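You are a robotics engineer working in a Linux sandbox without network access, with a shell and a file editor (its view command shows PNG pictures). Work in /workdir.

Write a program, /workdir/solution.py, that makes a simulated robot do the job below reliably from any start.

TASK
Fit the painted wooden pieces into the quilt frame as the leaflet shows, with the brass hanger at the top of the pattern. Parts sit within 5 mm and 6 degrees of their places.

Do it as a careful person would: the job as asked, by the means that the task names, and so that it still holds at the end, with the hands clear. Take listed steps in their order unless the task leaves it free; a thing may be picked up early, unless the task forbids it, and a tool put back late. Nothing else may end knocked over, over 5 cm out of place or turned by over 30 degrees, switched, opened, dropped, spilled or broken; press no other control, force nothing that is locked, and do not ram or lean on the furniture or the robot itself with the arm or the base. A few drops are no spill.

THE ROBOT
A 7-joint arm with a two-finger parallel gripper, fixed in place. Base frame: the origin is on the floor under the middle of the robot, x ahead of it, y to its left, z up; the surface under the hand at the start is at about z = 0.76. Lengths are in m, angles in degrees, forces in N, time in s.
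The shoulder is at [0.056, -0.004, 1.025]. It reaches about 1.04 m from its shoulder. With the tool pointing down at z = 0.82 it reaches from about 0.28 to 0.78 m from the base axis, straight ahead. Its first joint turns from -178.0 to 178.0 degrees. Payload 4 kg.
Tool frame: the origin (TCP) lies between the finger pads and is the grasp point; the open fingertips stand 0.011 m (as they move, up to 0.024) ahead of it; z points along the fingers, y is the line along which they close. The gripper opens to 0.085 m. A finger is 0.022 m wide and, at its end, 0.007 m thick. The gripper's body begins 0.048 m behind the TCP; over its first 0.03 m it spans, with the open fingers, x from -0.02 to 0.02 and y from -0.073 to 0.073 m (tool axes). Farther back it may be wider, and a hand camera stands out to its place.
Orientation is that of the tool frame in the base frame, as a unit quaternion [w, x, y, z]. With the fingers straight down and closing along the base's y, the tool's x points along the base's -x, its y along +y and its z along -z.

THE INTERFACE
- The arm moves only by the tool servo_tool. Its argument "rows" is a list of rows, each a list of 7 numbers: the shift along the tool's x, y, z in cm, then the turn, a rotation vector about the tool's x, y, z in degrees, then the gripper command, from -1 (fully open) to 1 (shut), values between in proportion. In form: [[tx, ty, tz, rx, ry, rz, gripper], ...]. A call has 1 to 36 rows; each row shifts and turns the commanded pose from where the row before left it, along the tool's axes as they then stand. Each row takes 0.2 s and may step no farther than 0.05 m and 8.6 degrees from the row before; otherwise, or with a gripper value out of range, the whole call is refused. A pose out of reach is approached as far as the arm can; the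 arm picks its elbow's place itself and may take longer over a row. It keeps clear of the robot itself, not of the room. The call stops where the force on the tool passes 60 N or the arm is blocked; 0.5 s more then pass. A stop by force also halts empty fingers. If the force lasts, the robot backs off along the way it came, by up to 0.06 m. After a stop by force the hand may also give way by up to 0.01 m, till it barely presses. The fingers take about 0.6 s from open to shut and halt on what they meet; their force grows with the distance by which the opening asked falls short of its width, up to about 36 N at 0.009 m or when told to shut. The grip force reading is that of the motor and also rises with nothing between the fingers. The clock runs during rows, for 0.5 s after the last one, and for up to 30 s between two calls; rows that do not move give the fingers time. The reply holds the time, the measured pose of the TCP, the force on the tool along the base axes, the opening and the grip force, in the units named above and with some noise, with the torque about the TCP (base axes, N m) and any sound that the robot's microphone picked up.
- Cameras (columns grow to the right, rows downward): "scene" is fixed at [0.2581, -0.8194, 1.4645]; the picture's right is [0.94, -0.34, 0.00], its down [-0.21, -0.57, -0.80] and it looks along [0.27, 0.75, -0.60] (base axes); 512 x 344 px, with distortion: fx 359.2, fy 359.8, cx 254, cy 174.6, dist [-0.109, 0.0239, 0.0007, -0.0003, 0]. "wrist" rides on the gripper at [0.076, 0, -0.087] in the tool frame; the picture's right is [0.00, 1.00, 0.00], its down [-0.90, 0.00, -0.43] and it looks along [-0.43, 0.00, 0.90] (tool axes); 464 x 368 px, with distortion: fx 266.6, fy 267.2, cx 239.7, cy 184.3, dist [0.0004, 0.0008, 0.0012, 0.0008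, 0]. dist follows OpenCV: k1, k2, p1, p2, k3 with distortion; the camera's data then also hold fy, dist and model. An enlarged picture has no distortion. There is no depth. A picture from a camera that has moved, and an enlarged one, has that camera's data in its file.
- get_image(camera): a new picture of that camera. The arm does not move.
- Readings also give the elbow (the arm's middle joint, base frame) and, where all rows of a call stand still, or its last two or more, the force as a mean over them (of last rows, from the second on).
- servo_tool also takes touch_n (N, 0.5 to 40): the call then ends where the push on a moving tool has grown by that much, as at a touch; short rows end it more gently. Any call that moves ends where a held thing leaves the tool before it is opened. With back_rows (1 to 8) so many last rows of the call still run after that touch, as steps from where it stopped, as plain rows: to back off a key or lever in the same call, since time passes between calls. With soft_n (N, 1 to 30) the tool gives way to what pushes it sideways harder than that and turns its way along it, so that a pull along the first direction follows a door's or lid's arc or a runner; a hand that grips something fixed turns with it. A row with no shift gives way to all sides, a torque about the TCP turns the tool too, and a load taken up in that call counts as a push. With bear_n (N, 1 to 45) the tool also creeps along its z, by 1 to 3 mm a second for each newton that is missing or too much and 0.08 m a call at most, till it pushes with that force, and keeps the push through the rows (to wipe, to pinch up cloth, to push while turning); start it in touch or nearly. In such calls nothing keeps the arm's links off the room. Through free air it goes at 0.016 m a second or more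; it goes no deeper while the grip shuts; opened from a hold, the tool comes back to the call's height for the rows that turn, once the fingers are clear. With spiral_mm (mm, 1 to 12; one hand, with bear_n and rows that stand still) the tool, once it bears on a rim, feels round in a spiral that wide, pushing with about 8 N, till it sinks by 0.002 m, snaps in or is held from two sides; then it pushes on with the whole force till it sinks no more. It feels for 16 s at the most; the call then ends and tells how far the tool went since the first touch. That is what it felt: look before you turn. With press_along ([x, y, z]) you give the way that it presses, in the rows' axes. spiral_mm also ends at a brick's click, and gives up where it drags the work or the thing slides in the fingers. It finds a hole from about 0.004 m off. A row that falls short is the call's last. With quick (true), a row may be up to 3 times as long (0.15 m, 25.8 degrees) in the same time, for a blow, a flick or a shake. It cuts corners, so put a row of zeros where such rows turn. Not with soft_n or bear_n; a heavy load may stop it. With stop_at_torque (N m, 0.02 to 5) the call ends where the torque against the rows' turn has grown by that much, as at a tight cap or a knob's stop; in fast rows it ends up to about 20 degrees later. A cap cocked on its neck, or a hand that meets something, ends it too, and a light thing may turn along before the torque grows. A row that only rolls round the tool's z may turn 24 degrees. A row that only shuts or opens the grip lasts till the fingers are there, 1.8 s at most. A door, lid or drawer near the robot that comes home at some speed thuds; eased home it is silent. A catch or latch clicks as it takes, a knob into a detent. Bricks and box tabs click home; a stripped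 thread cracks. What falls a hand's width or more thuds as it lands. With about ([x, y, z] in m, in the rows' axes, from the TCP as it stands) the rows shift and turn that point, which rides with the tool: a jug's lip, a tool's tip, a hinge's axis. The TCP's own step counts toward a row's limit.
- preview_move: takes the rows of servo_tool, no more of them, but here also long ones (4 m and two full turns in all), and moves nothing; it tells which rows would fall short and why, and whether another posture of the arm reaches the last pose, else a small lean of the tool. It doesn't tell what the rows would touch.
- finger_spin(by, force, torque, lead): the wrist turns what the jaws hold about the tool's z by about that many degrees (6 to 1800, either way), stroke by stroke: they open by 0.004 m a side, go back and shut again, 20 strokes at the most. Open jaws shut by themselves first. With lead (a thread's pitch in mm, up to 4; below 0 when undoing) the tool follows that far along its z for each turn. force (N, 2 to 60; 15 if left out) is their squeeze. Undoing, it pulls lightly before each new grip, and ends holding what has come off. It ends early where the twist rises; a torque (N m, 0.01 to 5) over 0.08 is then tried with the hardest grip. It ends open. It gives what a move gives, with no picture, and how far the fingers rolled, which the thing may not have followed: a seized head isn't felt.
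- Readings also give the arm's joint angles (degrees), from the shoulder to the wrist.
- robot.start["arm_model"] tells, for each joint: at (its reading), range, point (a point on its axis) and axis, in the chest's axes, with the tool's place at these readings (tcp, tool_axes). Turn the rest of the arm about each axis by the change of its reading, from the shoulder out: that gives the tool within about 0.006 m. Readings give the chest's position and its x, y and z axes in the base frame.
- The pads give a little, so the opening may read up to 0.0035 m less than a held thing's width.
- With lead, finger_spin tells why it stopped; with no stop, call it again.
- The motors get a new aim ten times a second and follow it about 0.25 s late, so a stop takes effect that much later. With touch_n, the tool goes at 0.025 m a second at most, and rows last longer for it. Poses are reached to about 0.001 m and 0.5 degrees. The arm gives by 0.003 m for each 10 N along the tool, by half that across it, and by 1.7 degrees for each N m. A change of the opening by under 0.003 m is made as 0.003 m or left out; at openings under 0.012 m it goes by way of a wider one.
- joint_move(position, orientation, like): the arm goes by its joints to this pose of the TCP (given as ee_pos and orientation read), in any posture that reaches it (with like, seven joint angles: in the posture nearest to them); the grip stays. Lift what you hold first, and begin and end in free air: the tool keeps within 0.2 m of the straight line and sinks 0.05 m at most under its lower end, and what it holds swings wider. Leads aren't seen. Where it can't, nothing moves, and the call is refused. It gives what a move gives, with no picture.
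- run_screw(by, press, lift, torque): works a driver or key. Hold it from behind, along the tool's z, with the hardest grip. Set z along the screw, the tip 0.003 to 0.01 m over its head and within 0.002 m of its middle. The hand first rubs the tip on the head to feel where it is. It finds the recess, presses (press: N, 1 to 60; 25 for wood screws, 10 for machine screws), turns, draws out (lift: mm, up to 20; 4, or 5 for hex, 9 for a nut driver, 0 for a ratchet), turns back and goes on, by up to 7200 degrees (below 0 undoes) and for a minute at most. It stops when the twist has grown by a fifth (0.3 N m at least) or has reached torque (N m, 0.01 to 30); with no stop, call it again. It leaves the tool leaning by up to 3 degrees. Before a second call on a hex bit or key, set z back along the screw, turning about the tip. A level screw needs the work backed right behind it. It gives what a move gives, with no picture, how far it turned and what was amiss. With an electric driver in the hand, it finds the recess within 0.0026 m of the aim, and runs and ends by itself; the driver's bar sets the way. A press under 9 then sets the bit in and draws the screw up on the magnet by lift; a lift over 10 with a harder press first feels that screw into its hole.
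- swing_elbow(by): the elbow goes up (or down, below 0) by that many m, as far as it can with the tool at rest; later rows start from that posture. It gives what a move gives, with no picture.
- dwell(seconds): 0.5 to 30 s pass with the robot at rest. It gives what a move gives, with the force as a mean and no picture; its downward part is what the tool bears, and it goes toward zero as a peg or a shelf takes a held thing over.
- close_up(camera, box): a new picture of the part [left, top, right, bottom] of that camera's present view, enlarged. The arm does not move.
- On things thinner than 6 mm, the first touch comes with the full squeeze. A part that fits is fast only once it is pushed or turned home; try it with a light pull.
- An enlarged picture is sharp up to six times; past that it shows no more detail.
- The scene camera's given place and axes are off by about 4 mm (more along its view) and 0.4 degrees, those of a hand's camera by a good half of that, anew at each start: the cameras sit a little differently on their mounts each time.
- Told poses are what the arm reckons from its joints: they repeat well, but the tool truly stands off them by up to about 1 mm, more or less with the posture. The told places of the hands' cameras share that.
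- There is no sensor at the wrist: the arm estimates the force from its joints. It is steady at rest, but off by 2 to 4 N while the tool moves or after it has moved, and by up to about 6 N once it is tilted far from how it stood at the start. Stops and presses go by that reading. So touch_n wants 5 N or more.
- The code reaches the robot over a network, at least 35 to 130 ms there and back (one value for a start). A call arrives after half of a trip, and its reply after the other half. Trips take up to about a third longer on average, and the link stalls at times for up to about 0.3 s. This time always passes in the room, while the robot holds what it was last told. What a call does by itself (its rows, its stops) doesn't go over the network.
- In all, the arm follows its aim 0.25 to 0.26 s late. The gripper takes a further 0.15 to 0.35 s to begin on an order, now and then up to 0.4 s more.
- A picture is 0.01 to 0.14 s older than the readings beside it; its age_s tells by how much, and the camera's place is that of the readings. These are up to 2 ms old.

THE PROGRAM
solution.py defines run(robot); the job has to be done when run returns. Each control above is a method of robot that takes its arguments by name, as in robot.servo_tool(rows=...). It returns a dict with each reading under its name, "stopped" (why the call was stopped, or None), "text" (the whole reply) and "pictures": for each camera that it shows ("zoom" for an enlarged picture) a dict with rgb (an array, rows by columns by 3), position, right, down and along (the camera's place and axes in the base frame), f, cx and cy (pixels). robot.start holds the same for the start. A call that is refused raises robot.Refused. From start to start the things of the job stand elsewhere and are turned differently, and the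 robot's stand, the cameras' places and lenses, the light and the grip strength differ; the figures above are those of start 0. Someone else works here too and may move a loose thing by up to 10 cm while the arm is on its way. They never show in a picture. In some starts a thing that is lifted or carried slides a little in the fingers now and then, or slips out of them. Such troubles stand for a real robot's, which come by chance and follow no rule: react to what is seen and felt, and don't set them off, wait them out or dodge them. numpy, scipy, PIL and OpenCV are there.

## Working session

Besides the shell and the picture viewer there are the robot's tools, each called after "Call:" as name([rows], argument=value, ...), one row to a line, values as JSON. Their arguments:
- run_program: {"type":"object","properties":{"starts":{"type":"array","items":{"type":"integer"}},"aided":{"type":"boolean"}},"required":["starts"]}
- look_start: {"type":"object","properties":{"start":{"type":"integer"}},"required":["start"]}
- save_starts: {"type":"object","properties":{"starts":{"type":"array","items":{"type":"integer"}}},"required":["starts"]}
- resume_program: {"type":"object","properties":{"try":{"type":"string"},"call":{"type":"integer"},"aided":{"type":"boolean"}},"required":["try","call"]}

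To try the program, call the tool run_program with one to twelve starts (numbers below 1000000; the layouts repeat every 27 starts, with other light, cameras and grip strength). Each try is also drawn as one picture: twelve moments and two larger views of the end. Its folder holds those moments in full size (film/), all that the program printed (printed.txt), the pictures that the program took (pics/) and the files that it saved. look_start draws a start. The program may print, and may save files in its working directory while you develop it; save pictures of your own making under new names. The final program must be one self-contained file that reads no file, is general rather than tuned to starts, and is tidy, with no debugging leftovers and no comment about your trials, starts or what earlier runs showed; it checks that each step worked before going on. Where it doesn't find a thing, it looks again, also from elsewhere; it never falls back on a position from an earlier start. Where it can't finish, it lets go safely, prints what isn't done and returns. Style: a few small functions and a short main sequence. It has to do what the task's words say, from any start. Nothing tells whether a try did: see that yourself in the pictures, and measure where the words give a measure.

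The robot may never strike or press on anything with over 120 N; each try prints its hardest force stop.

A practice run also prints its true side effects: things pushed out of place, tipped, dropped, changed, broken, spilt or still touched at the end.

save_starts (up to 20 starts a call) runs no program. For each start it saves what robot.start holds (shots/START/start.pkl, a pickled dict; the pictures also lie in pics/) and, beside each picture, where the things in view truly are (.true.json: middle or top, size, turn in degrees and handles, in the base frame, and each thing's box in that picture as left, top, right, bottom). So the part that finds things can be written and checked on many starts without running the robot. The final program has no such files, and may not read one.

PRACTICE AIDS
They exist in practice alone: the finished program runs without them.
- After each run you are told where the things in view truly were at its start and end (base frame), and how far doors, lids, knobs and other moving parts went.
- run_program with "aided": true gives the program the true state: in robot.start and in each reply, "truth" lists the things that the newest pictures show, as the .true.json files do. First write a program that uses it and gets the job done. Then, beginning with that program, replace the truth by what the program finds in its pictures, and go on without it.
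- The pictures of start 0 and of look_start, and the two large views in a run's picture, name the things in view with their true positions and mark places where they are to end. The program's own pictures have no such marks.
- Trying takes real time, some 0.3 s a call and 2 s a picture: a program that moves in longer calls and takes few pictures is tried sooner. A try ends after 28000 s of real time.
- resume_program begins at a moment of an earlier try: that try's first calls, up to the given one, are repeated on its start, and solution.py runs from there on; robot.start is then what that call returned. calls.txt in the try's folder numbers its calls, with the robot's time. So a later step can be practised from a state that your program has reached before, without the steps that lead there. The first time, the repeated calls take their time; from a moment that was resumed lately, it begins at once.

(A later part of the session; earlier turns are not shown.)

```bash
cd /workdir && cat src/5_arm.py src/6_plan.py
```

```text
# ---------------------------------------------------------------- the arm

UPPER_ARM, FOREARM, WRIST_TO_TCP = 0.4208, 0.3143, 0.3095
LONGEST_REACH = 0.727


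class Trouble(Exception):
    """A step went otherwise than planned."""


def pointing(direction, lean=np.zeros(3)):
    """Fingers down with the camera toward a heading, then leant by a rotation vector."""
    return rotation_from(lean) @ turn("z", direction) @ DOWN


class Arm:
    """Moves the tool along straight lines, and keeps count of the pose that it was told to take."""

    def __init__(self, robot):
        self.robot, self.reply = robot, robot.start
        self.aim, self.grip, self.load = self.tool, -1.0, None
        self.mount, self.balance = None, np.ones(3)
        points = np.array(robot.start["arm_model"]["point"])
        self.shoulder = np.array(robot.start["chest position"]) + [*points[0, :2], points[1, 2]]

    @property
    def tool(self):
        w, x, y, z = self.reply["orientation"]
        return pose(self.reply["ee_pos"], Rotation.from_quat([x, y, z, w]).as_matrix())

    @property
    def opening(self):
        return self.reply["gripper_width"]

    def call(self, control, **arguments):
        try:
            return getattr(self.robot, control)(**arguments)
        except self.robot.Refused as refusal:
            self.aim = self.tool
            raise Trouble(str(refusal)) from refusal

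    def wrist(self, tool):
        return tool[:3, 3] - WRIST_TO_TCP * tool[:3, 2] - self.shoulder

    def attitude(self, tool):
        """The tool's lean, its heading, and that heading's twist away from the arm's own."""
        lean = swing(-UP, tool[:3, 2])
        outward = heading(self.wrist(tool))
        twist = wrap(heading(rotation_from(-lean) @ tool[:3, 0]) - outward)
        return lean, outward + twist, twist

    def reaches(self, tool):
        """Whether the arm can take this pose with its elbow up and its wrist well within its ranges."""
        wrist, fingers = self.wrist(tool), tool[:3, 2]
        length = np.linalg.norm(wrist)
        if length > LONGEST_REACH or np.hypot(*wrist[:2]) < 0.25:
            return False
        out, up = wrist / length, unit(UP - wrist * wrist[2] / length ** 2)
        slant = np.arccos((length ** 2 + FOREARM ** 2 - UPPER_ARM ** 2) / (2 * length * FOREARM))
        forearm = np.cos(slant) * out - np.sin(slant) * up
        hinge = unit(np.cross(forearm, fingers))
        roll, bend, spin = np.degrees(np.arccos(np.clip(
            [hinge @ np.cross(up, out), forearm @ fingers, -hinge @ tool[:3, 1]], -1, 1)))
        return roll < 85 and 25 < bend < 112 and spin < 145 and abs(self.attitude(tool)[2]) < 145

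    def drawn_in(self, tool):
        """The pose, moved toward the robot as far as the reach requires."""
        wrist = self.wrist(tool)
        excess = np.hypot(*wrist[:2]) - np.sqrt((LONGEST_REACH - 0.002) ** 2 - wrist[2] ** 2)
        return shifted(tool, -max(excess, 0) * unit(wrist * [1, 1, 0]))

    def line(self, start, goal, step, turn_step=7.0):
        """Poses along a straight line; the hand never turns through the end of its last joint."""
        (lean0, heading0, _), (lean1, heading1, _) = self.attitude(start), self.attitude(goal)
        degrees = abs(heading1 - heading0) + np.degrees(np.linalg.norm(lean1 - lean0))
        count = int(max(distance(start, goal)[0] / step, degrees / turn_step)) + 1
        return [pose(start[:3, 3] * (1 - t) + goal[:3, 3] * t,
                     pointing(heading0 * (1 - t) + heading1 * t, lean0 * (1 - t) + lean1 * t))
                for t in np.arange(1, count + 1) / count]

    def follow(self, poses, **guard):
        """Run through the poses, one to a row. Gives the reason if the arm stopped short."""
        for first in range(0, len(poses), 36):
            rows = []
            for target in poses[first:first + 36]:
                change, self.aim = inverse(self.aim) @ target, target
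                rows.append([*map(float, change[:3, 3] * 100),
                             *map(float, np.degrees(rotation_vector(change[:3, :3]))), self.grip])
            self.reply = self.call("servo_tool", rows=rows, **guard)
            metres, degrees = distance(self.tool, self.aim)
            if self.reply["stopped"] or metres > 0.008 or degrees > 3:
                self.aim = self.tool
                return self.reply["stopped"] or "the arm fell short of its aim"
        return None

    def move(self, goal, step=0.035):
        """Move through free air. What is left between aim and reading corrects the count of the aim."""
        stopped = self.follow(self.line(self.aim, goal, step) + [goal])
        if stopped:
            raise Trouble(stopped)
        error = inverse(self.aim) @ self.tool
        self.aim = self.aim @ pose(error[:3, 3] / 2, rotation_from(rotation_vector(error[:3, :3]) / 2))

    def feel(self, goal, force, step=0.003):
        """Move slowly; tells whether the tool met something on its way."""
        return bool(self.follow(self.line(self.aim, goal, step, 1.5), touch_n=force))

    def ease_off(self):
        """Stop pressing down."""
        self.follow([shifted(self.aim, UP * (self.tool[2, 3] + 0.0005 - self.aim[2, 3]))])

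    def raise_elbow(self):
        if abs(self.reply["joint angles"][2]) > 22:
            self.reply = self.call("swing_elbow", by=0.1)

    def open_to(self, opening):
        grip = float(np.clip(1 - 2 * opening / WIDEST, -1, 1))
        if abs(grip - self.grip) > 0.001:
            self.grip = grip
            self.follow([self.aim] * 3)

    def unwind(self):
        """Take the plain elbow-up posture, high over the near part of the desk."""
        outward = heading(self.wrist(self.tool))
        goal = pose([*(self.shoulder + turn("z", outward) @ [0.36, 0, 0])[:2], DESK_Z + 0.34], pointing(outward))
        x, y, z, w = map(float, Rotation.from_matrix(goal[:3, :3]).as_quat())
        self.reply = self.call("joint_move", position=goal[:3, 3].tolist(), orientation=[w, x, y, z],
                               like=[float(outward), 5, 0, 85, 0, 90, 0])
        self.aim = self.tool

    def view(self):
        picture = self.call("get_image", camera="wrist")["pictures"]["wrist"]
        return View(picture, moved(self.tool, hand_boxes(self.opening)), self.mount, self.balance)


# ---------------------------------------------------------------- planning

CRUISE_Z, APPROACH, HOP = DESK_Z + 0.09, 0.045, 0.012
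EYE, SIGHT = np.array([0.076, 0, -0.087]), np.array([-0.24, 0, 0.97])

# `tool` is where the hand grips and `held` how the piece then sits in it. A plan's action is
# "seat", "lay" or "drag"; the latter two leave the piece at the pose `end`.
Grip = namedtuple("Grip", "tool held width opening")
Plan = namedtuple("Plan", "action grip end")


def clearance(tools, boxes, obstacles):
    return gaps([box for tool in tools for box in moved(tool, boxes)], obstacles).min()


def route(arm, scene, goal, boxes, without=None):
    """Waypoints to the goal: up into free air, across, and down; the roomiest of a few."""
    obstacles = scene.obstacles(without)

    def rate(waypoints):
        poses = [p for a, b in zip(waypoints, waypoints[1:]) for p in arm.line(a, b, 0.012, 5)]
        room = clearance(poses, boxes, obstacles) if all(map(arm.reaches, poses[1:])) else -1
        return min(room, 0.012), -len(poses)

    def exits(tool):
        ways = []
        for back, height, pull in itertools.product((0, 0.06), (0, 0.06, 0.13), (0, 0.07)):
            first = arm.drawn_in(backed(tool, back)) if back else tool
            rise = max(CRUISE_Z + height - min(map(underside, moved(first, boxes))), 0)
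            way = [tool, first, arm.drawn_in(shifted(first, UP * rise - pull * scene.board[:3, 0]))]
            ways.append((rate(way[0 if back else 1:]), way))
        return sorted(ways, key=lambda way: way[0], reverse=True)

    best = ((-2, 0), None)
    for (rate1, out), (rate2, back) in itertools.product(exits(arm.aim)[:6], exits(goal)[:6]):
        bound = min(rate1[0], rate2[0])
        if bound > best[0][0] + 0.001:
            best = max(best, ((min(bound, rate([out[-1], back[-1]])[0]), 0), out + back[::-1]), key=lambda b: b[0])
    if best[0][0] < min(clearance([arm.aim], boxes, obstacles), 0) - 0.002:
        raise Trouble("there is no free way for the hand")
    return [b for a, b in zip(best[1], best[1][1:]) if max(distance(a, b)) > 1e-4]


def lookout(arm, scene, points, reach, side=0, twist=0):
    """A pose from which the camera has a free view of the points, leaning to one side if it can."""
    middle, obstacles, hand = np.mean(points, 0), scene.obstacles(margin=0.02), hand_boxes(WIDEST)
    outward, best = heading(middle - arm.shoulder), (-1, None)
    for lean, aside, turned, extra in sorted(
            itertools.product((10, 0, 20, 30, 40, 50), (0, -12, 12, -24, 24), (0, -30, 30, -60, 60), (0, 0.05)),
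            key=lambda c: abs(c[0] - 8) + 2 * abs(c[1]) + abs(c[2]) / 3 + 500 * c[3]):
        rotation = pointing(outward + twist + turned, turn("z", outward) @ np.radians([side + aside, -lean, 0]))
        tool = pose(middle - rotation @ (EYE + (reach + extra) * SIGHT), rotation)
        if arm.reaches(tool) and clearance([tool], hand, obstacles) > 0.005:
            seen = 1 - hidden(np.array(points), apply(tool, EYE), scene.fixtures()).mean()
            best = max(best, (seen, tool), key=lambda b: b[0])
            if seen == 1:
                break
    if best[1] is None:
        raise Trouble("the camera can't be brought there")
    return best[1]


def grips(arm, piece, obstacles, depths, pitches, rolls=(0,), yaws=(0,), shifts=(0,), axes=range(3)):
    """Grips that the arm reaches without touching anything, the plainest first.

    The hand may pitch about the line that it closes along. It may also roll or yaw against the
    piece, which the closing pads then square up."""
    top = abs(piece.pose[2, :3]).argmax()
    up, options = np.eye(3)[top] * np.sign(piece.pose[2, top]), []
    for axis, flip, pitch, roll, yaw, shift in itertools.product(axes, (1, -1), pitches, rolls, yaws, shifts):
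        if axis == top:
            continue
        across = np.eye(3)[axis] * flip
        along, askew = np.cross(up, across), turn(up, yaw) @ turn(np.cross(up, across), roll)
        opening = 2 * abs(askew @ across) @ piece.half + 0.013
        if opening > WIDEST + 0.0065 or yaw and abs(along) @ piece.half > 0.03:
            continue
        rotation = turn(across, pitch) @ np.array([along, across, -up]).T
        lean, _, twist = arm.attitude(piece.pose @ pose(rotation=askew @ rotation))
        cost = (abs(pitch) / 2 + np.degrees(np.linalg.norm(lean)) / 2 + 1.5 * abs(roll) + 0.6 * abs(yaw)
                + 40 * abs(shift) + abs(twist) / 12 + 200 * opening)
        tip = shift * (abs(along) @ piece.half) * along + up * (piece.half[top] + PAD_HALF * abs(rotation[:, 0] @ up))
        options.append((cost, askew, rotation, tip, roll, 2 * piece.half[axis], min(opening, WIDEST)))
    for _, askew, rotation, tip, roll, width, opening in sorted(options, key=lambda o: o[0]):
        hand, fingers = hand_boxes(opening), hand_boxes(width)[:4]
        for depth in (d for d in depths if d - width / 2 * abs(np.sin(np.radians(roll))) > 0.0045):
            relative = backed(pose(tip - depth * up, rotation), tip_ahead(width))
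            tool = piece.pose @ pose(rotation=askew) @ relative
            way = [tool, shifted(tool, UP * HOP), backed(tool, APPROACH / 2), backed(tool, APPROACH)]
            if not all(map(arm.reaches, way)) or clearance(way, hand[6:], obstacles) < -0.004:
                break
            if min(clearance(way, hand, obstacles), clearance([tool], fingers, obstacles)) >= 0:
                yield Grip(tool, inverse(relative), width, opening)
                break


def seatings(arm, scene, piece, held):
    """Poses of the held piece at its place that the arm reaches, rolled a little if need be."""
    found = []
    for roll, symmetry in itertools.product((0, 2, -2, 4, -4, 6, -6), piece.symmetries()):
        seat = scene.frame @ piece.place @ pose(UP * piece.half[1] * abs(np.radians(roll)), turn("x", roll))
        tool = seat @ symmetry @ inverse(held)
        square = not piece.outward.any() or abs(tool[:3, 1] @ seat[:3, 1]) > 0.9
        if square and tool[2, 2] < -0.9 and all(arm.reaches(shifted(tool, UP * h)) for h in (0, 0.04)):
            if clearance([tool], hand_boxes(0.04), grown(scene.fixtures(), 0.01)) > 0:
                found.append((10 * abs(roll) + abs(arm.attitude(tool)[2]) / 10, seat, held @ inverse(symmetry)))
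    return [(seat, held) for _, seat, held in sorted(found, key=lambda f: f[0])]


def plan_into_frame(arm, scene, piece, obstacles):
    if abs(piece.pose[2, 2]) > np.cos(np.radians(2)):
        depth = scene.standing_out(piece) - 0.0006
        axes = [axis for axis in (0, 1) if piece.half[axis] == piece.half[1]]
        for grip in grips(arm, piece, obstacles, [depth], (0, 6, -6, 12, -12), axes=axes):
            if seatings(arm, scene, piece, grip.held):
                return Plan("seat", grip, None)
    return None


def free_spots(scene, piece):
    """Points on the board, those with the most room around them first."""
    points = ground_grid(scene.board, (-0.09, 0.091), (-0.33, 0.34), 0.03, BOARD_Z + 0.005).reshape(-1, 3)
    room = gaps([Box(pose(p), np.zeros(3)) for p in points], scene.solids(piece)[2:], far=0.09).min(1)
    room -= 0.15 * abs(apply(inverse(scene.board), points)[:, 0])
    return points[np.argsort(-room)[:8]]


def way_out(tool):
    """Shifts by which the hand leaves a piece. With one finger over the other it first draws
    away level, so that the upper finger tips the piece onto its foot."""
    back = -tool[:3, 2]
    first = 0.018 * unit(back * [1, 1, 0]) + UP * 0.003 if abs(tool[2, 1]) > 0.4 else 0.012 * back
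    return first, 0.03 * back


def laying(arm, scene, piece, grip, rotations, spots):
    """Where on the board the held piece can be let go in one of these attitudes, turned as suits."""
    hand, options = hand_boxes(min(grip.width + 0.008, WIDEST)), []
    obstacles, others = scene.obstacles(piece, 0.015), scene.solids(piece)[2:]
    for rank, rotation in enumerate(rotations):
        rest = resting(piece.half, (0, 0), rotation, BOARD_Z)
        tool = rest @ inverse(grip.held)
        drop = max(BOARD_Z + 0.002 - min(map(underside, moved(tool, hand + hand_boxes(grip.width)))), 0)
        if tool[2, 2] > -np.cos(np.radians(58)) or drop > 0.007:
            continue
        for (order, spot), yaw in itertools.product(enumerate(spots), range(0, 360, 15)):
            release = pose([*spot[:2], drop], turn("z", yaw)) @ rest
            if arm.reaches(release @ inverse(grip.held)):
                twist = arm.attitude(release @ inverse(grip.held))[2]
                options.append((rank + order / 4 + abs(twist) / 60, release))
    for _, release in sorted(options, key=lambda o: o[0]):
        box, tool = Box(release, piece.half), release @ inverse(grip.held)
        way = [tool, shifted(tool, UP * APPROACH), *(shifted(tool, s) for s in np.cumsum(way_out(tool), 0))]
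        on_board = (abs(apply(inverse(scene.board), corners(box))[:, :2]) < BOARD_HALF[:2] - 0.02).all()
        if on_board and gaps([box], others).min() > 0.028 and all(map(arm.reaches, way)):
            if clearance(way, hand, obstacles[:2] + grown(obstacles[2:], 0.008)) >= 0:
                return release
    return None


def plan_onto_board(arm, scene, piece, obstacles, upright):
    """Lay the piece on the board: as it lies, or turned so far that it comes to rest upright."""
    level, top = levelled(piece.pose[:3, :3])[0], abs(piece.pose[2, :3]).argmax()
    rotations, spots = [level], free_spots(scene, piece)
    if upright and top != 2:
        least = np.degrees(np.arctan2(piece.half[2], piece.half[top])) + 11
        rotations = [turn(level[:, 1 - top], way * a) @ level for a in (90, 80, 70, 60, 55, 50.5)
                     for way in (1, -1) if a >= least]
    depths = np.arange(min(2 * piece.half[top] - 0.0025, 0.022), 0.005, -0.002)
    pitches = [0] + [way * a for a in (8, 16, 25, 35, 45, 55) for way in (1, -1)]
    if len(rotations) > 1 and 2 * piece.half[1 - top] > WIDEST:
        depths, pitches = [0.007], pitches[:5]
    tried = {}
    for grip in grips(arm, piece, obstacles, depths, pitches, (0, 6, -6, 12, -12, 18, -18),
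                      (0, 15, -15, 30, -30), (0, 0.3, -0.3)):
        key = (grip.held.round(3) + 0).tobytes()
        if key not in tried:
            tried[key] = laying(arm, scene, piece, grip, rotations, spots)
        if tried[key] is not None:
            return Plan("lay", grip, tried[key])
    return None


def plan_drag(arm, scene, piece, obstacles):
    """Press on a piece that can't be gripped where it is, and slide it toward open room."""
    outward, solids = heading(piece.pose[:3, 3] - arm.shoulder), scene.solids(piece)
    hand, top = hand_boxes(0), np.array([*piece.pose[:2, 3], corners(piece.box)[:, 2].max()])

    def merit(shift):
        column = Box(shifted(piece.pose, shift + UP * 0.05), piece.half + abs(piece.pose[2, :3]) * 0.05)
        beyond_reach = max(np.linalg.norm((column.pose[:3, 3] - arm.shoulder)[:2]) - 0.7, 0)
        elbow_room = gaps([Box(shifted(piece.pose, shift), piece.half)], solids[2:], far=0.025).min()
        return gaps([column], scene.fixtures(), far=0.08).min() - beyond_reach + 1.5 * elbow_room

    shifts = [turn("z", outward + a) @ [d, 0, 0] for a in range(90, 271, 15) for d in (0.015, 0.03, 0.045)]
    shifts = [s for s in shifts if merit(s) > merit(0 * s) - 0.01 and gaps(
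        [Box(shifted(piece.pose, s * t + UP * 0.003), piece.half) for t in (0.3, 0.6, 1)], solids).min() > 0]
    for shift, lean, aside, twist in itertools.product(
            sorted(shifts, key=merit, reverse=True)[:4], (0, 15, 30, 45, 55), (0, 30, -30, 60, -60),
            (0, 45, -45, 90, -90, 130, -130)):
        rotation = pointing(outward + twist, turn("z", outward + aside) @ np.radians([0, -lean, 0]))
        tips = np.vstack([corners(box) for box in moved(pose(rotation=rotation), hand[:2])])
        tool = pose(top - tips[tips[:, 2] < tips[:, 2].min() + 0.002].mean(0), rotation)
        way = [backed(tool, APPROACH), shifted(tool, UP * HOP), tool, shifted(tool, shift),
               backed(shifted(tool, shift), APPROACH)]
        if all(map(arm.reaches, way)) and clearance(way, hand, obstacles) >= 0:
            return Plan("drag", Grip(tool, inverse(tool) @ piece.pose, 0, 0), shifted(piece.pose, shift))
    return None


def plan_step(arm, scene, piece, seating=True, loose=True):
    """The next thing to do with a piece: seat it, else stand it upright, else fetch or drag it."""
    plan = seating and plan_into_frame(arm, scene, piece, scene.obstacles(piece, 0.010, loose))
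    for margin in (0.012, 0.005):
        obstacles = scene.obstacles(piece, margin, loose)
        plan = plan or plan_onto_board(arm, scene, piece, obstacles, upright=True)
        if not plan and abs(piece.pose[2, :3]).argmax() != 2:
            plan = plan_onto_board(arm, scene, piece, obstacles, upright=False)
    return plan or None


def in_the_way(arm, scene, piece):
    """The loose piece, if any, that keeps the hand from gripping this one."""
    plan, others = plan_step(arm, scene, piece, loose=False), scene.loose(piece)
    if plan and others:
        way = [backed(plan.grip.tool, d) for d in (0, APPROACH / 2, APPROACH)]
        return min(others, key=lambda other: clearance(way, hand_boxes(plan.grip.opening), [other.box]))
    return None
```

```bash
cd /workdir && cat src/7_act.py src/8_main.py dev/trace.py dev/sum.sh
```

```text
# ---------------------------------------------------------------- looking

FAINT, FOUND, SURE = 0.2, 0.3, 0.42


def travel(arm, scene, goal):
    piece, held = arm.load or (None, None)
    boxes = hand_boxes(arm.opening) + ([Box(held, piece.half)] if piece else [])
    for waypoint in route(arm, scene, goal, boxes, piece):
        arm.move(waypoint)


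def look_at(arm, scene, points, reach, **slant):
    travel(arm, scene, lookout(arm, scene, points, reach, **slant))
    arm.raise_elbow()
    arm.open_to(WIDEST)
    return arm.view()


def look_over_desk(arm, scene, side=0):
    columns = (-0.36, -0.12, 0.12, 0.36)
    spots = [(-0.11, y) for y in columns] + [(0.10, y) for y in columns[::-1]]
    return [look_at(arm, scene, [apply(scene.board, [x, y, 0])], 0.34, side=side) for x, y in spots]


def find_frame(arm, scene, views):
    """Find the frame in these views and look at it from three sides."""
    frame, score = fit_frame(views, scene) if scene.frame is not None else (None, 0)
    if score < SURE:
        frame, score = spot_frame(views, scene.board)
    if score < FAINT / 2:
        raise Trouble("the frame isn't to be seen")
    scene.move_frame(frame)
    close = [look_at(arm, scene, [frame[:3, 3]], 0.27, twist=twist) for twist in (85, 0, -85)]
    if arm.mount is None:
        arm.mount = calibrate(close, frame)
        for view in views + close:
            view.camera = view.told @ arm.mount
    scene.move_frame(facing_hanger(close, fit_frame(close, scene)[0]))


def find_pieces(views, scene):
    """Give each loose piece the best of its matches that no other piece has a better claim to."""
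    area = ground_grid(scene.board, (-0.33, 0.28), (-0.58, 0.58), 0.003, BOARD_Z + 0.01)
    wanted = [piece for piece in scene.pieces if not piece.seated]
    for piece in wanted:
        piece.pose = None
    matches = [(score, piece, p) for piece in wanted for p, score in search_piece(views, piece, scene, area)]
    for piece in wanted:
        piece.matches = [p for score, owner, p in matches if owner is piece and score > FAINT]
    for score, piece, p in sorted(matches, key=lambda m: -m[0]):
        if piece.pose is None and score > FAINT and gaps([Box(p, piece.half)], scene.solids()).min() > -0.006:
            piece.pose = p


def survey(arm, scene, side=0):
    views = look_over_desk(arm, scene, side)
    scene.board = fit_board(views, scene.board)
    arm.balance = white_balance(views, scene.board)
    for view in views:
        view.balance = arm.balance
    find_frame(arm, scene, views)
    scene.board = fit_board(views, scene.board)
    scene.leaflet = fit_leaflet(views, scene.board)
    find_pieces(views, scene)


def is_its_twin(views, scene, piece, score):
    """Whether the other piece of this paint fits there better. If so, they swap places."""
    for twin in (p for p in scene.pieces if p.colour == piece.colour and p is not piece and not p.seated):
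        before, twin.pose, piece.pose = twin.pose, piece.pose, None
        found, twin_score = refit_piece(views, twin, scene)
        if twin_score > score:
            twin.pose = found
            piece.matches += [] if before is None else [before]
            return True
        twin.pose, piece.pose = before, twin.pose
    return False


def look_closely(arm, scene, piece, enough):
    """Two views of where the piece is thought to be; None unless it is found there or nearby."""
    for _ in range(3):
        views = [look_at(arm, scene, corners(piece.box), 0.22, side=side) for side in (-16, 16)]
        found, score = refit_piece(views, piece, scene)
        if score < SURE:
            area = ground_grid(pose(piece.pose[:3, 3]), (-0.2, 0.2), (-0.2, 0.2), 0.003, BOARD_Z + 0.01)
            found, score = max([(found, score)] + search_piece(views, piece, scene, area), key=lambda f: f[1])
        if score < FAINT:
            break
        shift, piece.pose = distance(piece.pose, found)[0], found
        if shift < 0.03:
            return views if score > enough and not is_its_twin(views, scene, piece, score) else None
    return None


def locate(arm, scene, piece):
    """Find the piece where it was last seen, or else where a new survey suggests."""
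    for side, enough in ((None, 0.38), (14, 0.33), (-14, 0.28)):
        if side:
            survey(arm, scene, side)
        piece.matches = ([] if piece.pose is None else [piece.pose]) + piece.matches[:2]
        for _ in range(min(len(piece.matches) + 1, 4)):
            piece.pose = piece.matches.pop(0) if piece.matches else None
            views = piece.pose is not None and look_closely(arm, scene, piece, enough)
            if views:
                piece.matches = []
                return views
        piece.pose = None
    raise Trouble("it isn't to be seen")


def misfit(scene, piece, found):
    """How far the worst corner of the piece is from its place in the frame."""
    home = corners(Box(scene.frame @ piece.place, piece.half))
    return min(np.linalg.norm(corners(Box(found @ s, piece.half)) - home, axis=1).max() for s in piece.symmetries())


def look_at_frame(arm, scene, rotation):
    """A view of the whole frame with the hand turned as given; the frame's pose is brought up to date."""
    rotation = pointing(heading(rotation[:, 0]))
    travel(arm, scene, arm.drawn_in(pose(scene.frame[:3, 3] + rotation @ [0.04, 0, -0.118], rotation)))
    view, (piece, held) = arm.view(), arm.load or (None, None)
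    frame, score = fit_frame([view], scene, [Box(arm.tool @ held, piece.half)] if piece else [])
    if score < FOUND:
        raise Trouble("the frame isn't where it was")
    scene.move_frame(frame)
    return view


def is_home(views, scene, piece):
    """Whether its paint shows at its place, with no clearly better fit elsewhere. If so, it is seated."""
    piece.pose, piece.seated = scene.frame @ piece.place, False
    found, score = refit_piece(views, piece, scene)
    _, (at_home,) = fit(views, box_edges(piece.half), [piece.pose], np.array(FLAT) / 100, (3, 2, 2),
                        colour=piece.colour, blockers=scene.quilt())
    astray = misfit(scene, piece, found) > 0.0035 and score > max(SURE, 1.4 * at_home)
    piece.seated = not astray and at_home > FAINT / 2 and painted(views, piece, scene.quilt()) > 0.6
    piece.pose = piece.pose if piece.seated else found
    return piece.seated


# ---------------------------------------------------------------- handling

def approach(arm, scene, piece, grip, views):
    """Bring the hand before the piece and look once more. Gives the grip's pose as now seen."""
    travel(arm, scene, backed(grip.tool, APPROACH))
    arm.open_to(grip.opening)
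    view = arm.view()
    alone, score = fit_piece([view], piece, [piece.pose], scene)
    found, _ = fit_piece(views + [view], piece, [piece.pose], scene)
    if score < FAINT or distance(alone, piece.pose)[0] > 0.006 or distance(found, piece.pose)[1] > 6:
        raise Trouble("it no longer lies where it was seen")
    tool, piece.pose = found @ inverse(piece.pose) @ grip.tool, found
    arm.move(backed(tool, APPROACH * 0.7))
    return tool


def pick_up(arm, scene, piece, grip, views):
    arm.open_to(grip.opening)
    tool = approach(arm, scene, piece, grip, views)
    if arm.feel(tool, 9, 0.005) and distance(arm.tool, tool)[0] > 0.002:
        raise Trouble("the fingers met something on the way down")
    held = pose((inverse(arm.tool) @ tool)[:3, 3] * [1, 0, 1]) @ grip.held
    arm.open_to(0)
    if abs(arm.opening - grip.width) > 0.003:
        arm.open_to(grip.opening)
        raise Trouble("the fingers didn't close on its faces")
    arm.load = piece, held
    arm.move(shifted(arm.aim, UP * HOP), 0.004)


def let_go(arm, *ways):
    """Open the fingers a little and leave by these shifts, the first one by feel."""
    piece, held = arm.load
    piece.pose, arm.load = arm.tool @ held, None
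    arm.open_to(arm.opening + 0.007)
    arm.feel(shifted(arm.aim, ways[0]), 15, 0.004)
    for way in ways[1:]:
        arm.move(shifted(arm.aim, way), 0.015)


def lay_down(arm, scene, grip, end):
    piece, tool = arm.load[0], end @ inverse(grip.held)
    travel(arm, scene, shifted(tool, UP * APPROACH))
    arm.move(shifted(tool, UP * 0.015), 0.015)
    arm.feel(shifted(tool, UP * (BOARD_Z - 0.001 - underside(Box(end, piece.half)))), 7, 0.002)
    arm.ease_off()
    let_go(arm, *way_out(tool))
    piece.pose = resting(piece.half, piece.pose[:3, 3], levelled(piece.pose[:3, :3])[0], BOARD_Z)


def drag(arm, scene, piece, grip, end, views):
    shift = end[:3, 3] - piece.pose[:3, 3]
    arm.open_to(0)
    tool = approach(arm, scene, piece, grip, views)
    arm.feel(shifted(tool, UP * 0.004), 8, 0.005)
    arm.feel(shifted(tool, -UP * 0.002), 8, 0.001)
    arm.feel(shifted(tool, shift - UP * 0.002), 15)
    piece.pose = shifted(piece.pose, (arm.tool - tool)[:3, 3] * [1, 1, 0])
    arm.feel(shifted(arm.aim, UP * 0.008), 15)
    arm.move(backed(arm.aim, APPROACH), 0.015)


def way_in(arm, scene, piece, seat, attempt):
    """The piece's poses from over its place to home: one end dips in and is slid up to the wall
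    there, the other end follows, and the piece is slid outward against its neighbour."""
    def end(way):
        wall = scene.wall(piece, apply(piece.place, [way * (piece.half[0] + CELL / 3), 0, 0]))
        nearness = -np.linalg.norm(apply(seat, [way * 0.01, 0, 0]) - arm.shoulder)
        return wall, nearness * (-1) ** attempt, way

    (low, _, _), (high, _, lead) = sorted(map(end, (1, -1)))
    nose = piece.half * [lead, 0, -1]
    beyond = TRAY_HALF - abs(apply(piece.place, nose) @ piece.place[:3, 0])
    slack = beyond - round(beyond / CELL) * (CELL - PLAY)
    tilt = np.degrees(max(0.006 - high + low, 0) / (2 * piece.half[0]))
    back, flush, tilt = (-0.0025, slack + 0.0006, tilt) if tilt < 5 else (0, 0, 0)
    inward, snug = (-0.0025, 0.0008) if piece.outward.any() else (0, 0)
    steps = [(back, inward, high + 0.006, tilt), (back, inward, high - 0.0045, tilt),
             (flush, inward, high - 0.0045, tilt), (flush, inward, high - 0.005, 0),
             (0.8 * flush, inward, 0.0003, 0), (0.7 * flush, snug, 0.0003, 0)]
    return [seat @ pose((lead * x, y, z)) @ turned_about(nose, turn("y", lead * a)) for x, y, z, a in steps]


def lower_into_place(arm, poses):
    """Take the tool through the poses by feel and touch down. If the piece catches, lift it out again."""
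    arm.move(shifted(poses[0], UP * 0.006))
    arm.move(poses[0], 0.006)
    for tool in poses[1:]:
        arm.feel(tool, 14, 0.002)
        if arm.tool[2, 3] - tool[2, 3] > 0.0022:
            break
    else:
        arm.feel(shifted(tool, -UP * 0.003), 7, 0.001)
        if arm.tool[2, 3] - tool[2, 3] < 0.0015:
            arm.ease_off()
            return True
    arm.feel(shifted(arm.aim, UP * (poses[0][2, 3] - arm.aim[2, 3])), 25, 0.005)
    return False


def seat_piece(arm, scene, piece):
    """Put the held piece into its place, and tell whether it is then seen there."""
    for attempt in range(3):
        options = seatings(arm, scene, piece, arm.load[1])
        if not options:
            raise Trouble("its place can't be reached with this grip")
        view = look_at_frame(arm, scene, (options[0][0] @ inverse(options[0][1]))[:3, :3])
        held, score = fit_held(view, piece, arm.tool, options[0][1], 1.1 if attempt else 1.5)
        arm.load = piece, held
        if score < FAINT or distance(held, options[0][1])[1] > 10:
            raise Trouble("it has slid in the fingers")
        options = seatings(arm, scene, piece, held)
        if not options:
            raise Trouble("its place can't be reached with this grip")
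        seat, held = options[0]
        if lower_into_place(arm, [p @ inverse(held) for p in way_in(arm, scene, piece, seat, attempt)]):
            let_go(arm, UP * 0.012, UP * 0.025)
            piece.seated = True
            return is_home([look_at_frame(arm, scene, arm.aim[:3, :3])], scene, piece)
    raise Trouble("it keeps catching at its place")


def recover(arm, scene):
    """Get the hand empty and into free air after trouble."""
    if arm.load and arm.opening < 0.008:
        piece, held = arm.load
        fallen, arm.load = arm.tool @ held, None
        piece.pose = resting(piece.half, fallen[:3, 3], levelled(fallen[:3, :3])[0], scene.support(fallen[:3, 3]))
    if arm.load:
        piece, held = arm.load
        grip = Grip(arm.tool, held, arm.opening, arm.opening)
        end = laying(arm, scene, piece, grip, [levelled((arm.tool @ held)[:3, :3])[0]], free_spots(scene, piece))
        if end is not None:
            lay_down(arm, scene, grip, end)
        else:
            arm.feel(shifted(arm.aim, UP * (DESK_Z - underside(Box(arm.tool @ held, piece.half)))), 8, 0.005)
            let_go(arm, UP * 0.012, UP * 0.025)
    elif min(map(underside, moved(arm.tool, hand_boxes(arm.opening)))) < CRUISE_Z - 0.02:
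        arm.feel(arm.drawn_in(backed(arm.aim, APPROACH)), 20, 0.005)


# ---------------------------------------------------------------- the job

def carry_out(arm, scene, piece, plan, views):
    if plan.action == "drag":
        return drag(arm, scene, piece, plan.grip, plan.end, views)
    pick_up(arm, scene, piece, plan.grip, views)
    return seat_piece(arm, scene, piece) if plan.action == "seat" else lay_down(arm, scene, plan.grip, plan.end)


def advance(arm, scene, piece, seating=True, depth=0):
    """Take the piece one step toward its place, or first move another that is in the way."""
    views = locate(arm, scene, piece)
    if seating and misfit(scene, piece, piece.pose) < 0.0035 and is_home(views, scene, piece):
        return
    home = [Box(scene.frame @ piece.place @ pose(UP * 0.02), piece.half + 0.02)]
    other = next((p for p in scene.loose(piece) if seating and gaps(home, [p.box]).min() < 0), None)
    plan = None if other else plan_step(arm, scene, piece, seating)
    other = other or (None if plan or depth > 1 else in_the_way(arm, scene, piece))
    if other:
        return advance(arm, scene, other, False, depth + 1)
    plan = plan or plan_drag(arm, scene, piece, scene.obstacles(piece, 0.008))
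    if not plan:
        raise Trouble("there is no room to grip it")
    carry_out(arm, scene, piece, plan, views)


def put_in(arm, scene, piece):
    troubles = 0
    for _ in range(14):
        try:
            advance(arm, scene, piece)
        except Trouble as trouble:
            print(f"{piece.name}: {trouble}")
            troubles += 1
            recover(arm, scene)
            if troubles % 2 == 0:
                survey(arm, scene)
        if piece.seated:
            return True
    return False


def run(robot):
    arm = Arm(robot)
    scene = Scene(spot_board(View(robot.start["pictures"]["scene"])))
    arm.unwind()
    survey(arm, scene)
    for piece in scene.pieces:
        if not put_in(arm, scene, piece):
            break
    look_at(arm, scene, [scene.frame[:3, 3]], 0.34)
    missing = [piece.name for piece in scene.pieces if not piece.seated]
    print("Not in place: " + ", ".join(missing) if missing else "All pieces are in place.")


# ======== development tracer ========
import sys, pickle as _pk, time as _tm, traceback as _tb, copy as _cp
_S=dict(truth={},rec=[],n=0,t=0,bad=0)
def _P(*a): print(f"[{_S['n']:3d} {_S['t']:4.0f}s]",*a,file=_S['out'],flush=True)
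class _Rec:
    def __init__(s,r):
        s._r=r; s.start=r.start; s.Refused=r.Refused
        for t in r.start.get('truth') or []: _S['truth'][t['name']]=t
    def __getattr__(s,n):
        def f(**k):
            if _S['n']>1100 or _S['bad']>8: raise RuntimeError('dev abort')
            r=getattr(s._r,n)(**k); _S['n']+=1; _S['t']=r.get('time_s',_S['t'])
            for t in r.get('truth') or []: _S['truth'][t['name']]=t
            q={a:b for a,b in r.items() if a!='pictures'}
            q['pictures']={c:{**p,'rgb':cv2.imencode('.png',p['rgb'])[1]} for c,p in (r.get('pictures') or {}).items()}
            _S['rec'].append((n,k,q))
            if r.get('stopped'): _P('   STOP',r['stopped'][:75],r.get('force'))
            if n=='swing_elbow': _P('   elbow',r['joint angles'],r['ee_pos'])
            if 'sound' in r.get('text','').lower(): _P('   SOUND',[l for l in r['text'].split('\n') if 'sound' in l.lower()])
            return r
        return f
def _err(p,P):
    t=_S['truth'].get(p.name)
    if P is None or t is None: return ''
    d=(P[:3,3]-t['centre'])*1e3; tl=np.degrees(np.arccos(min(1,abs(P[2,2])))); tt=min(t['tilt'],180-t['tilt'])
    per=90 if p.half[0]<.015 else 180; dy=(heading(P[:3,0])-t['yaw']+per/2)%per-per/2
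    return f"err{d.round(1)} yaw{dy:.1f} tilt {tl:.1f}/{tt}"+(' BAD' if abs(d).max()>3 or abs(tl-tt)>5 else '')
def _wrap(name,after):
    f=globals()[name]
    def g(*a,**k):
        t0=_tm.process_time(); r=f(*a,**k); m=after(r,*a,**k)
        if m: _P(m,f'({_tm.process_time()-t0:.1f}s)' if _tm.process_time()-t0>2 else '')
        return r
    globals()[name]=g
def _tell(arm,p,plan):
    if not plan: return f'PLAN {p.name}: none'
    g=plan.grip; s=f'PLAN {p.name}: {plan.action} w{g.width*1e3:.0f} lean{np.degrees(np.linalg.norm(arm.attitude(g.tool)[0])):.0f} mis{distance(p.pose,g.tool@g.held)[1]:.0f} tw{arm.attitude(g.tool)[2]:.0f}'
    if plan.action=='lay': s+=f' -> lean{np.degrees(np.linalg.norm(arm.attitude(plan.end@inverse(g.held))[0])):.0f} left{np.degrees(np.arccos(min(1,abs(plan.end[2,2])))):.0f}'
    if plan.action=='drag': s+=f' by {(plan.end-p.pose)[:3,3]*1e3}'
    return s
_wrap('plan_step',lambda r,arm,sc,p,*a,**k:_tell(arm,p,r))
_wrap('plan_drag',lambda r,arm,sc,p,*a,**k:_tell(arm,p,r))
_wrap('refit_piece',lambda r,v,p,sc:(sys._getframe(2).f_code.co_name!='is_its_twin' or r[1]>.4) and f'  refit {p.name} x{len(v)} {r[1]:.2f} {_err(p,r[0])} misfit {min(99,misfit(sc,p,r[0])*1e3):.1f}')
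_wrap('search_piece',lambda r,v,p,sc,ar:(len(v)<5 or not r or r[0][1]<.45 or 'BAD' in _err(p,r[0][0])) and (f'  search {p.name} '+' '.join(f'{s:.2f}' for _,s in r[:3])+' '+(_err(p,r[0][0]) if r else '')))
_wrap('fit_frame',lambda r,v,sc,*a:f'  frame {r[1]:.2f} moved {(inverse(sc.frame)@r[0])[:2,3]*1e3} {heading((inverse(sc.frame)@r[0])[:,0]):.2f}')
_wrap('fit_held',lambda r,v,p,tool,held,tr:f'  held {r[1]:.2f} change {(r[0]-held)[:3,3]*1e3} {np.degrees(rotation_vector(r[0][:3,:3]@held[:3,:3].T))} {_err(p,tool@r[0])}')
_wrap('calibrate',lambda r,*a:f'  mount {r[:3,3]*1e3} {np.degrees(rotation_vector(r[:3,:3]))}')
_wrap('white_balance',lambda r,*a:f'  balance {(r*BOARD_GREY).round(3).tolist()}')
_wrap('fit_leaflet',lambda r,v,b:f"  leaflet {apply(inverse(b),r[:3,3])*1e3} err {(r[:3,3]-_S['truth'].get('leaflet',{'centre':r[:3,3]})['centre'])*1e3}")
_wrap('approach',lambda r,arm,sc,p,g,v:f'  approach corr {(r-g.tool)[:3,3]*1e3} {_err(p,p.pose)} j {np.round(arm.reply["joint angles"]).astype(int).tolist()}')
def _sv(*a):
    _S['bad']+=2
_wrap('survey',_sv)
def _home(r,v,sc,p):
    h=sc.frame@p.place; keep=p.pose; p.pose=h; q=sc.quilt(p)
    m=f"  HOME {p.name} {r} at_home {fit(v, box_edges(p.half), [h], np.array(FLAT) / 100, (3, 2, 2), colour=p.colour, blockers=q)[1][0]:.2f} paint {painted(v,p,q):.2f} {_err(p,h)}"; p.pose=keep
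    if not r: _S['bad']+=3
    return m
_wrap('is_home',_home)
_wrap('find_pieces',lambda r,v,sc:'  unassigned/bad: '+str([p.name for p in sc.pieces if not p.seated and (p.pose is None or 'BAD' in _err(p,p.pose))]))
def _lower(arm,poses,f=lower_into_place):
    feel=arm.feel; notes=[]
    def g(t,*a):
        r=feel(t,*a); notes.append(",".join(f"{x:.1f}" for x in (inverse(t)@arm.tool)[:3,3]*1e3)); return r
    arm.feel=g
    try: r=f(arm,poses)
    finally: del arm.feel
    _P('  insert',r,*(notes if not r else notes[-2:])); return r
lower_into_place=_lower
_run=run
def run(robot):
    global print
    np.set_printoptions(precision=1,suppress=True,linewidth=200)
    _S['out']=open('out.txt','w'); import builtins
    def print(*a,**k):
        if k.get('file'): return builtins.print(*a,**k)
        _P('>>>',*a); _S['bad']+=1
    try: _run(_Rec(robot))
    except Exception: _P('CRASH',_tb.format_exc())
    _pk.dump((robot.start,_S['rec']),open('rec.pkl','wb'))
#!/bin/sh
# the unusual lines of a run's log
for d in "$@"; do for f in /workdir/runs/$d*/out.txt; do echo "== $f"
awk '/BAD|False|>>>|CRASH|STOP|SOUND|Error|File|search|lay|drag|none|balance/ && !/unassigned.bad: \[\]/ && !(/refit .* x1 /) {print;next} /refit .* x2 0\.[0-4]/||/held 0\.[0-3]/||/frame 0\.[0-4]/||/at_home 0\.0/ {print}' $f | cut -c1-${W:-175} | head -${N:-45}; done; done
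```

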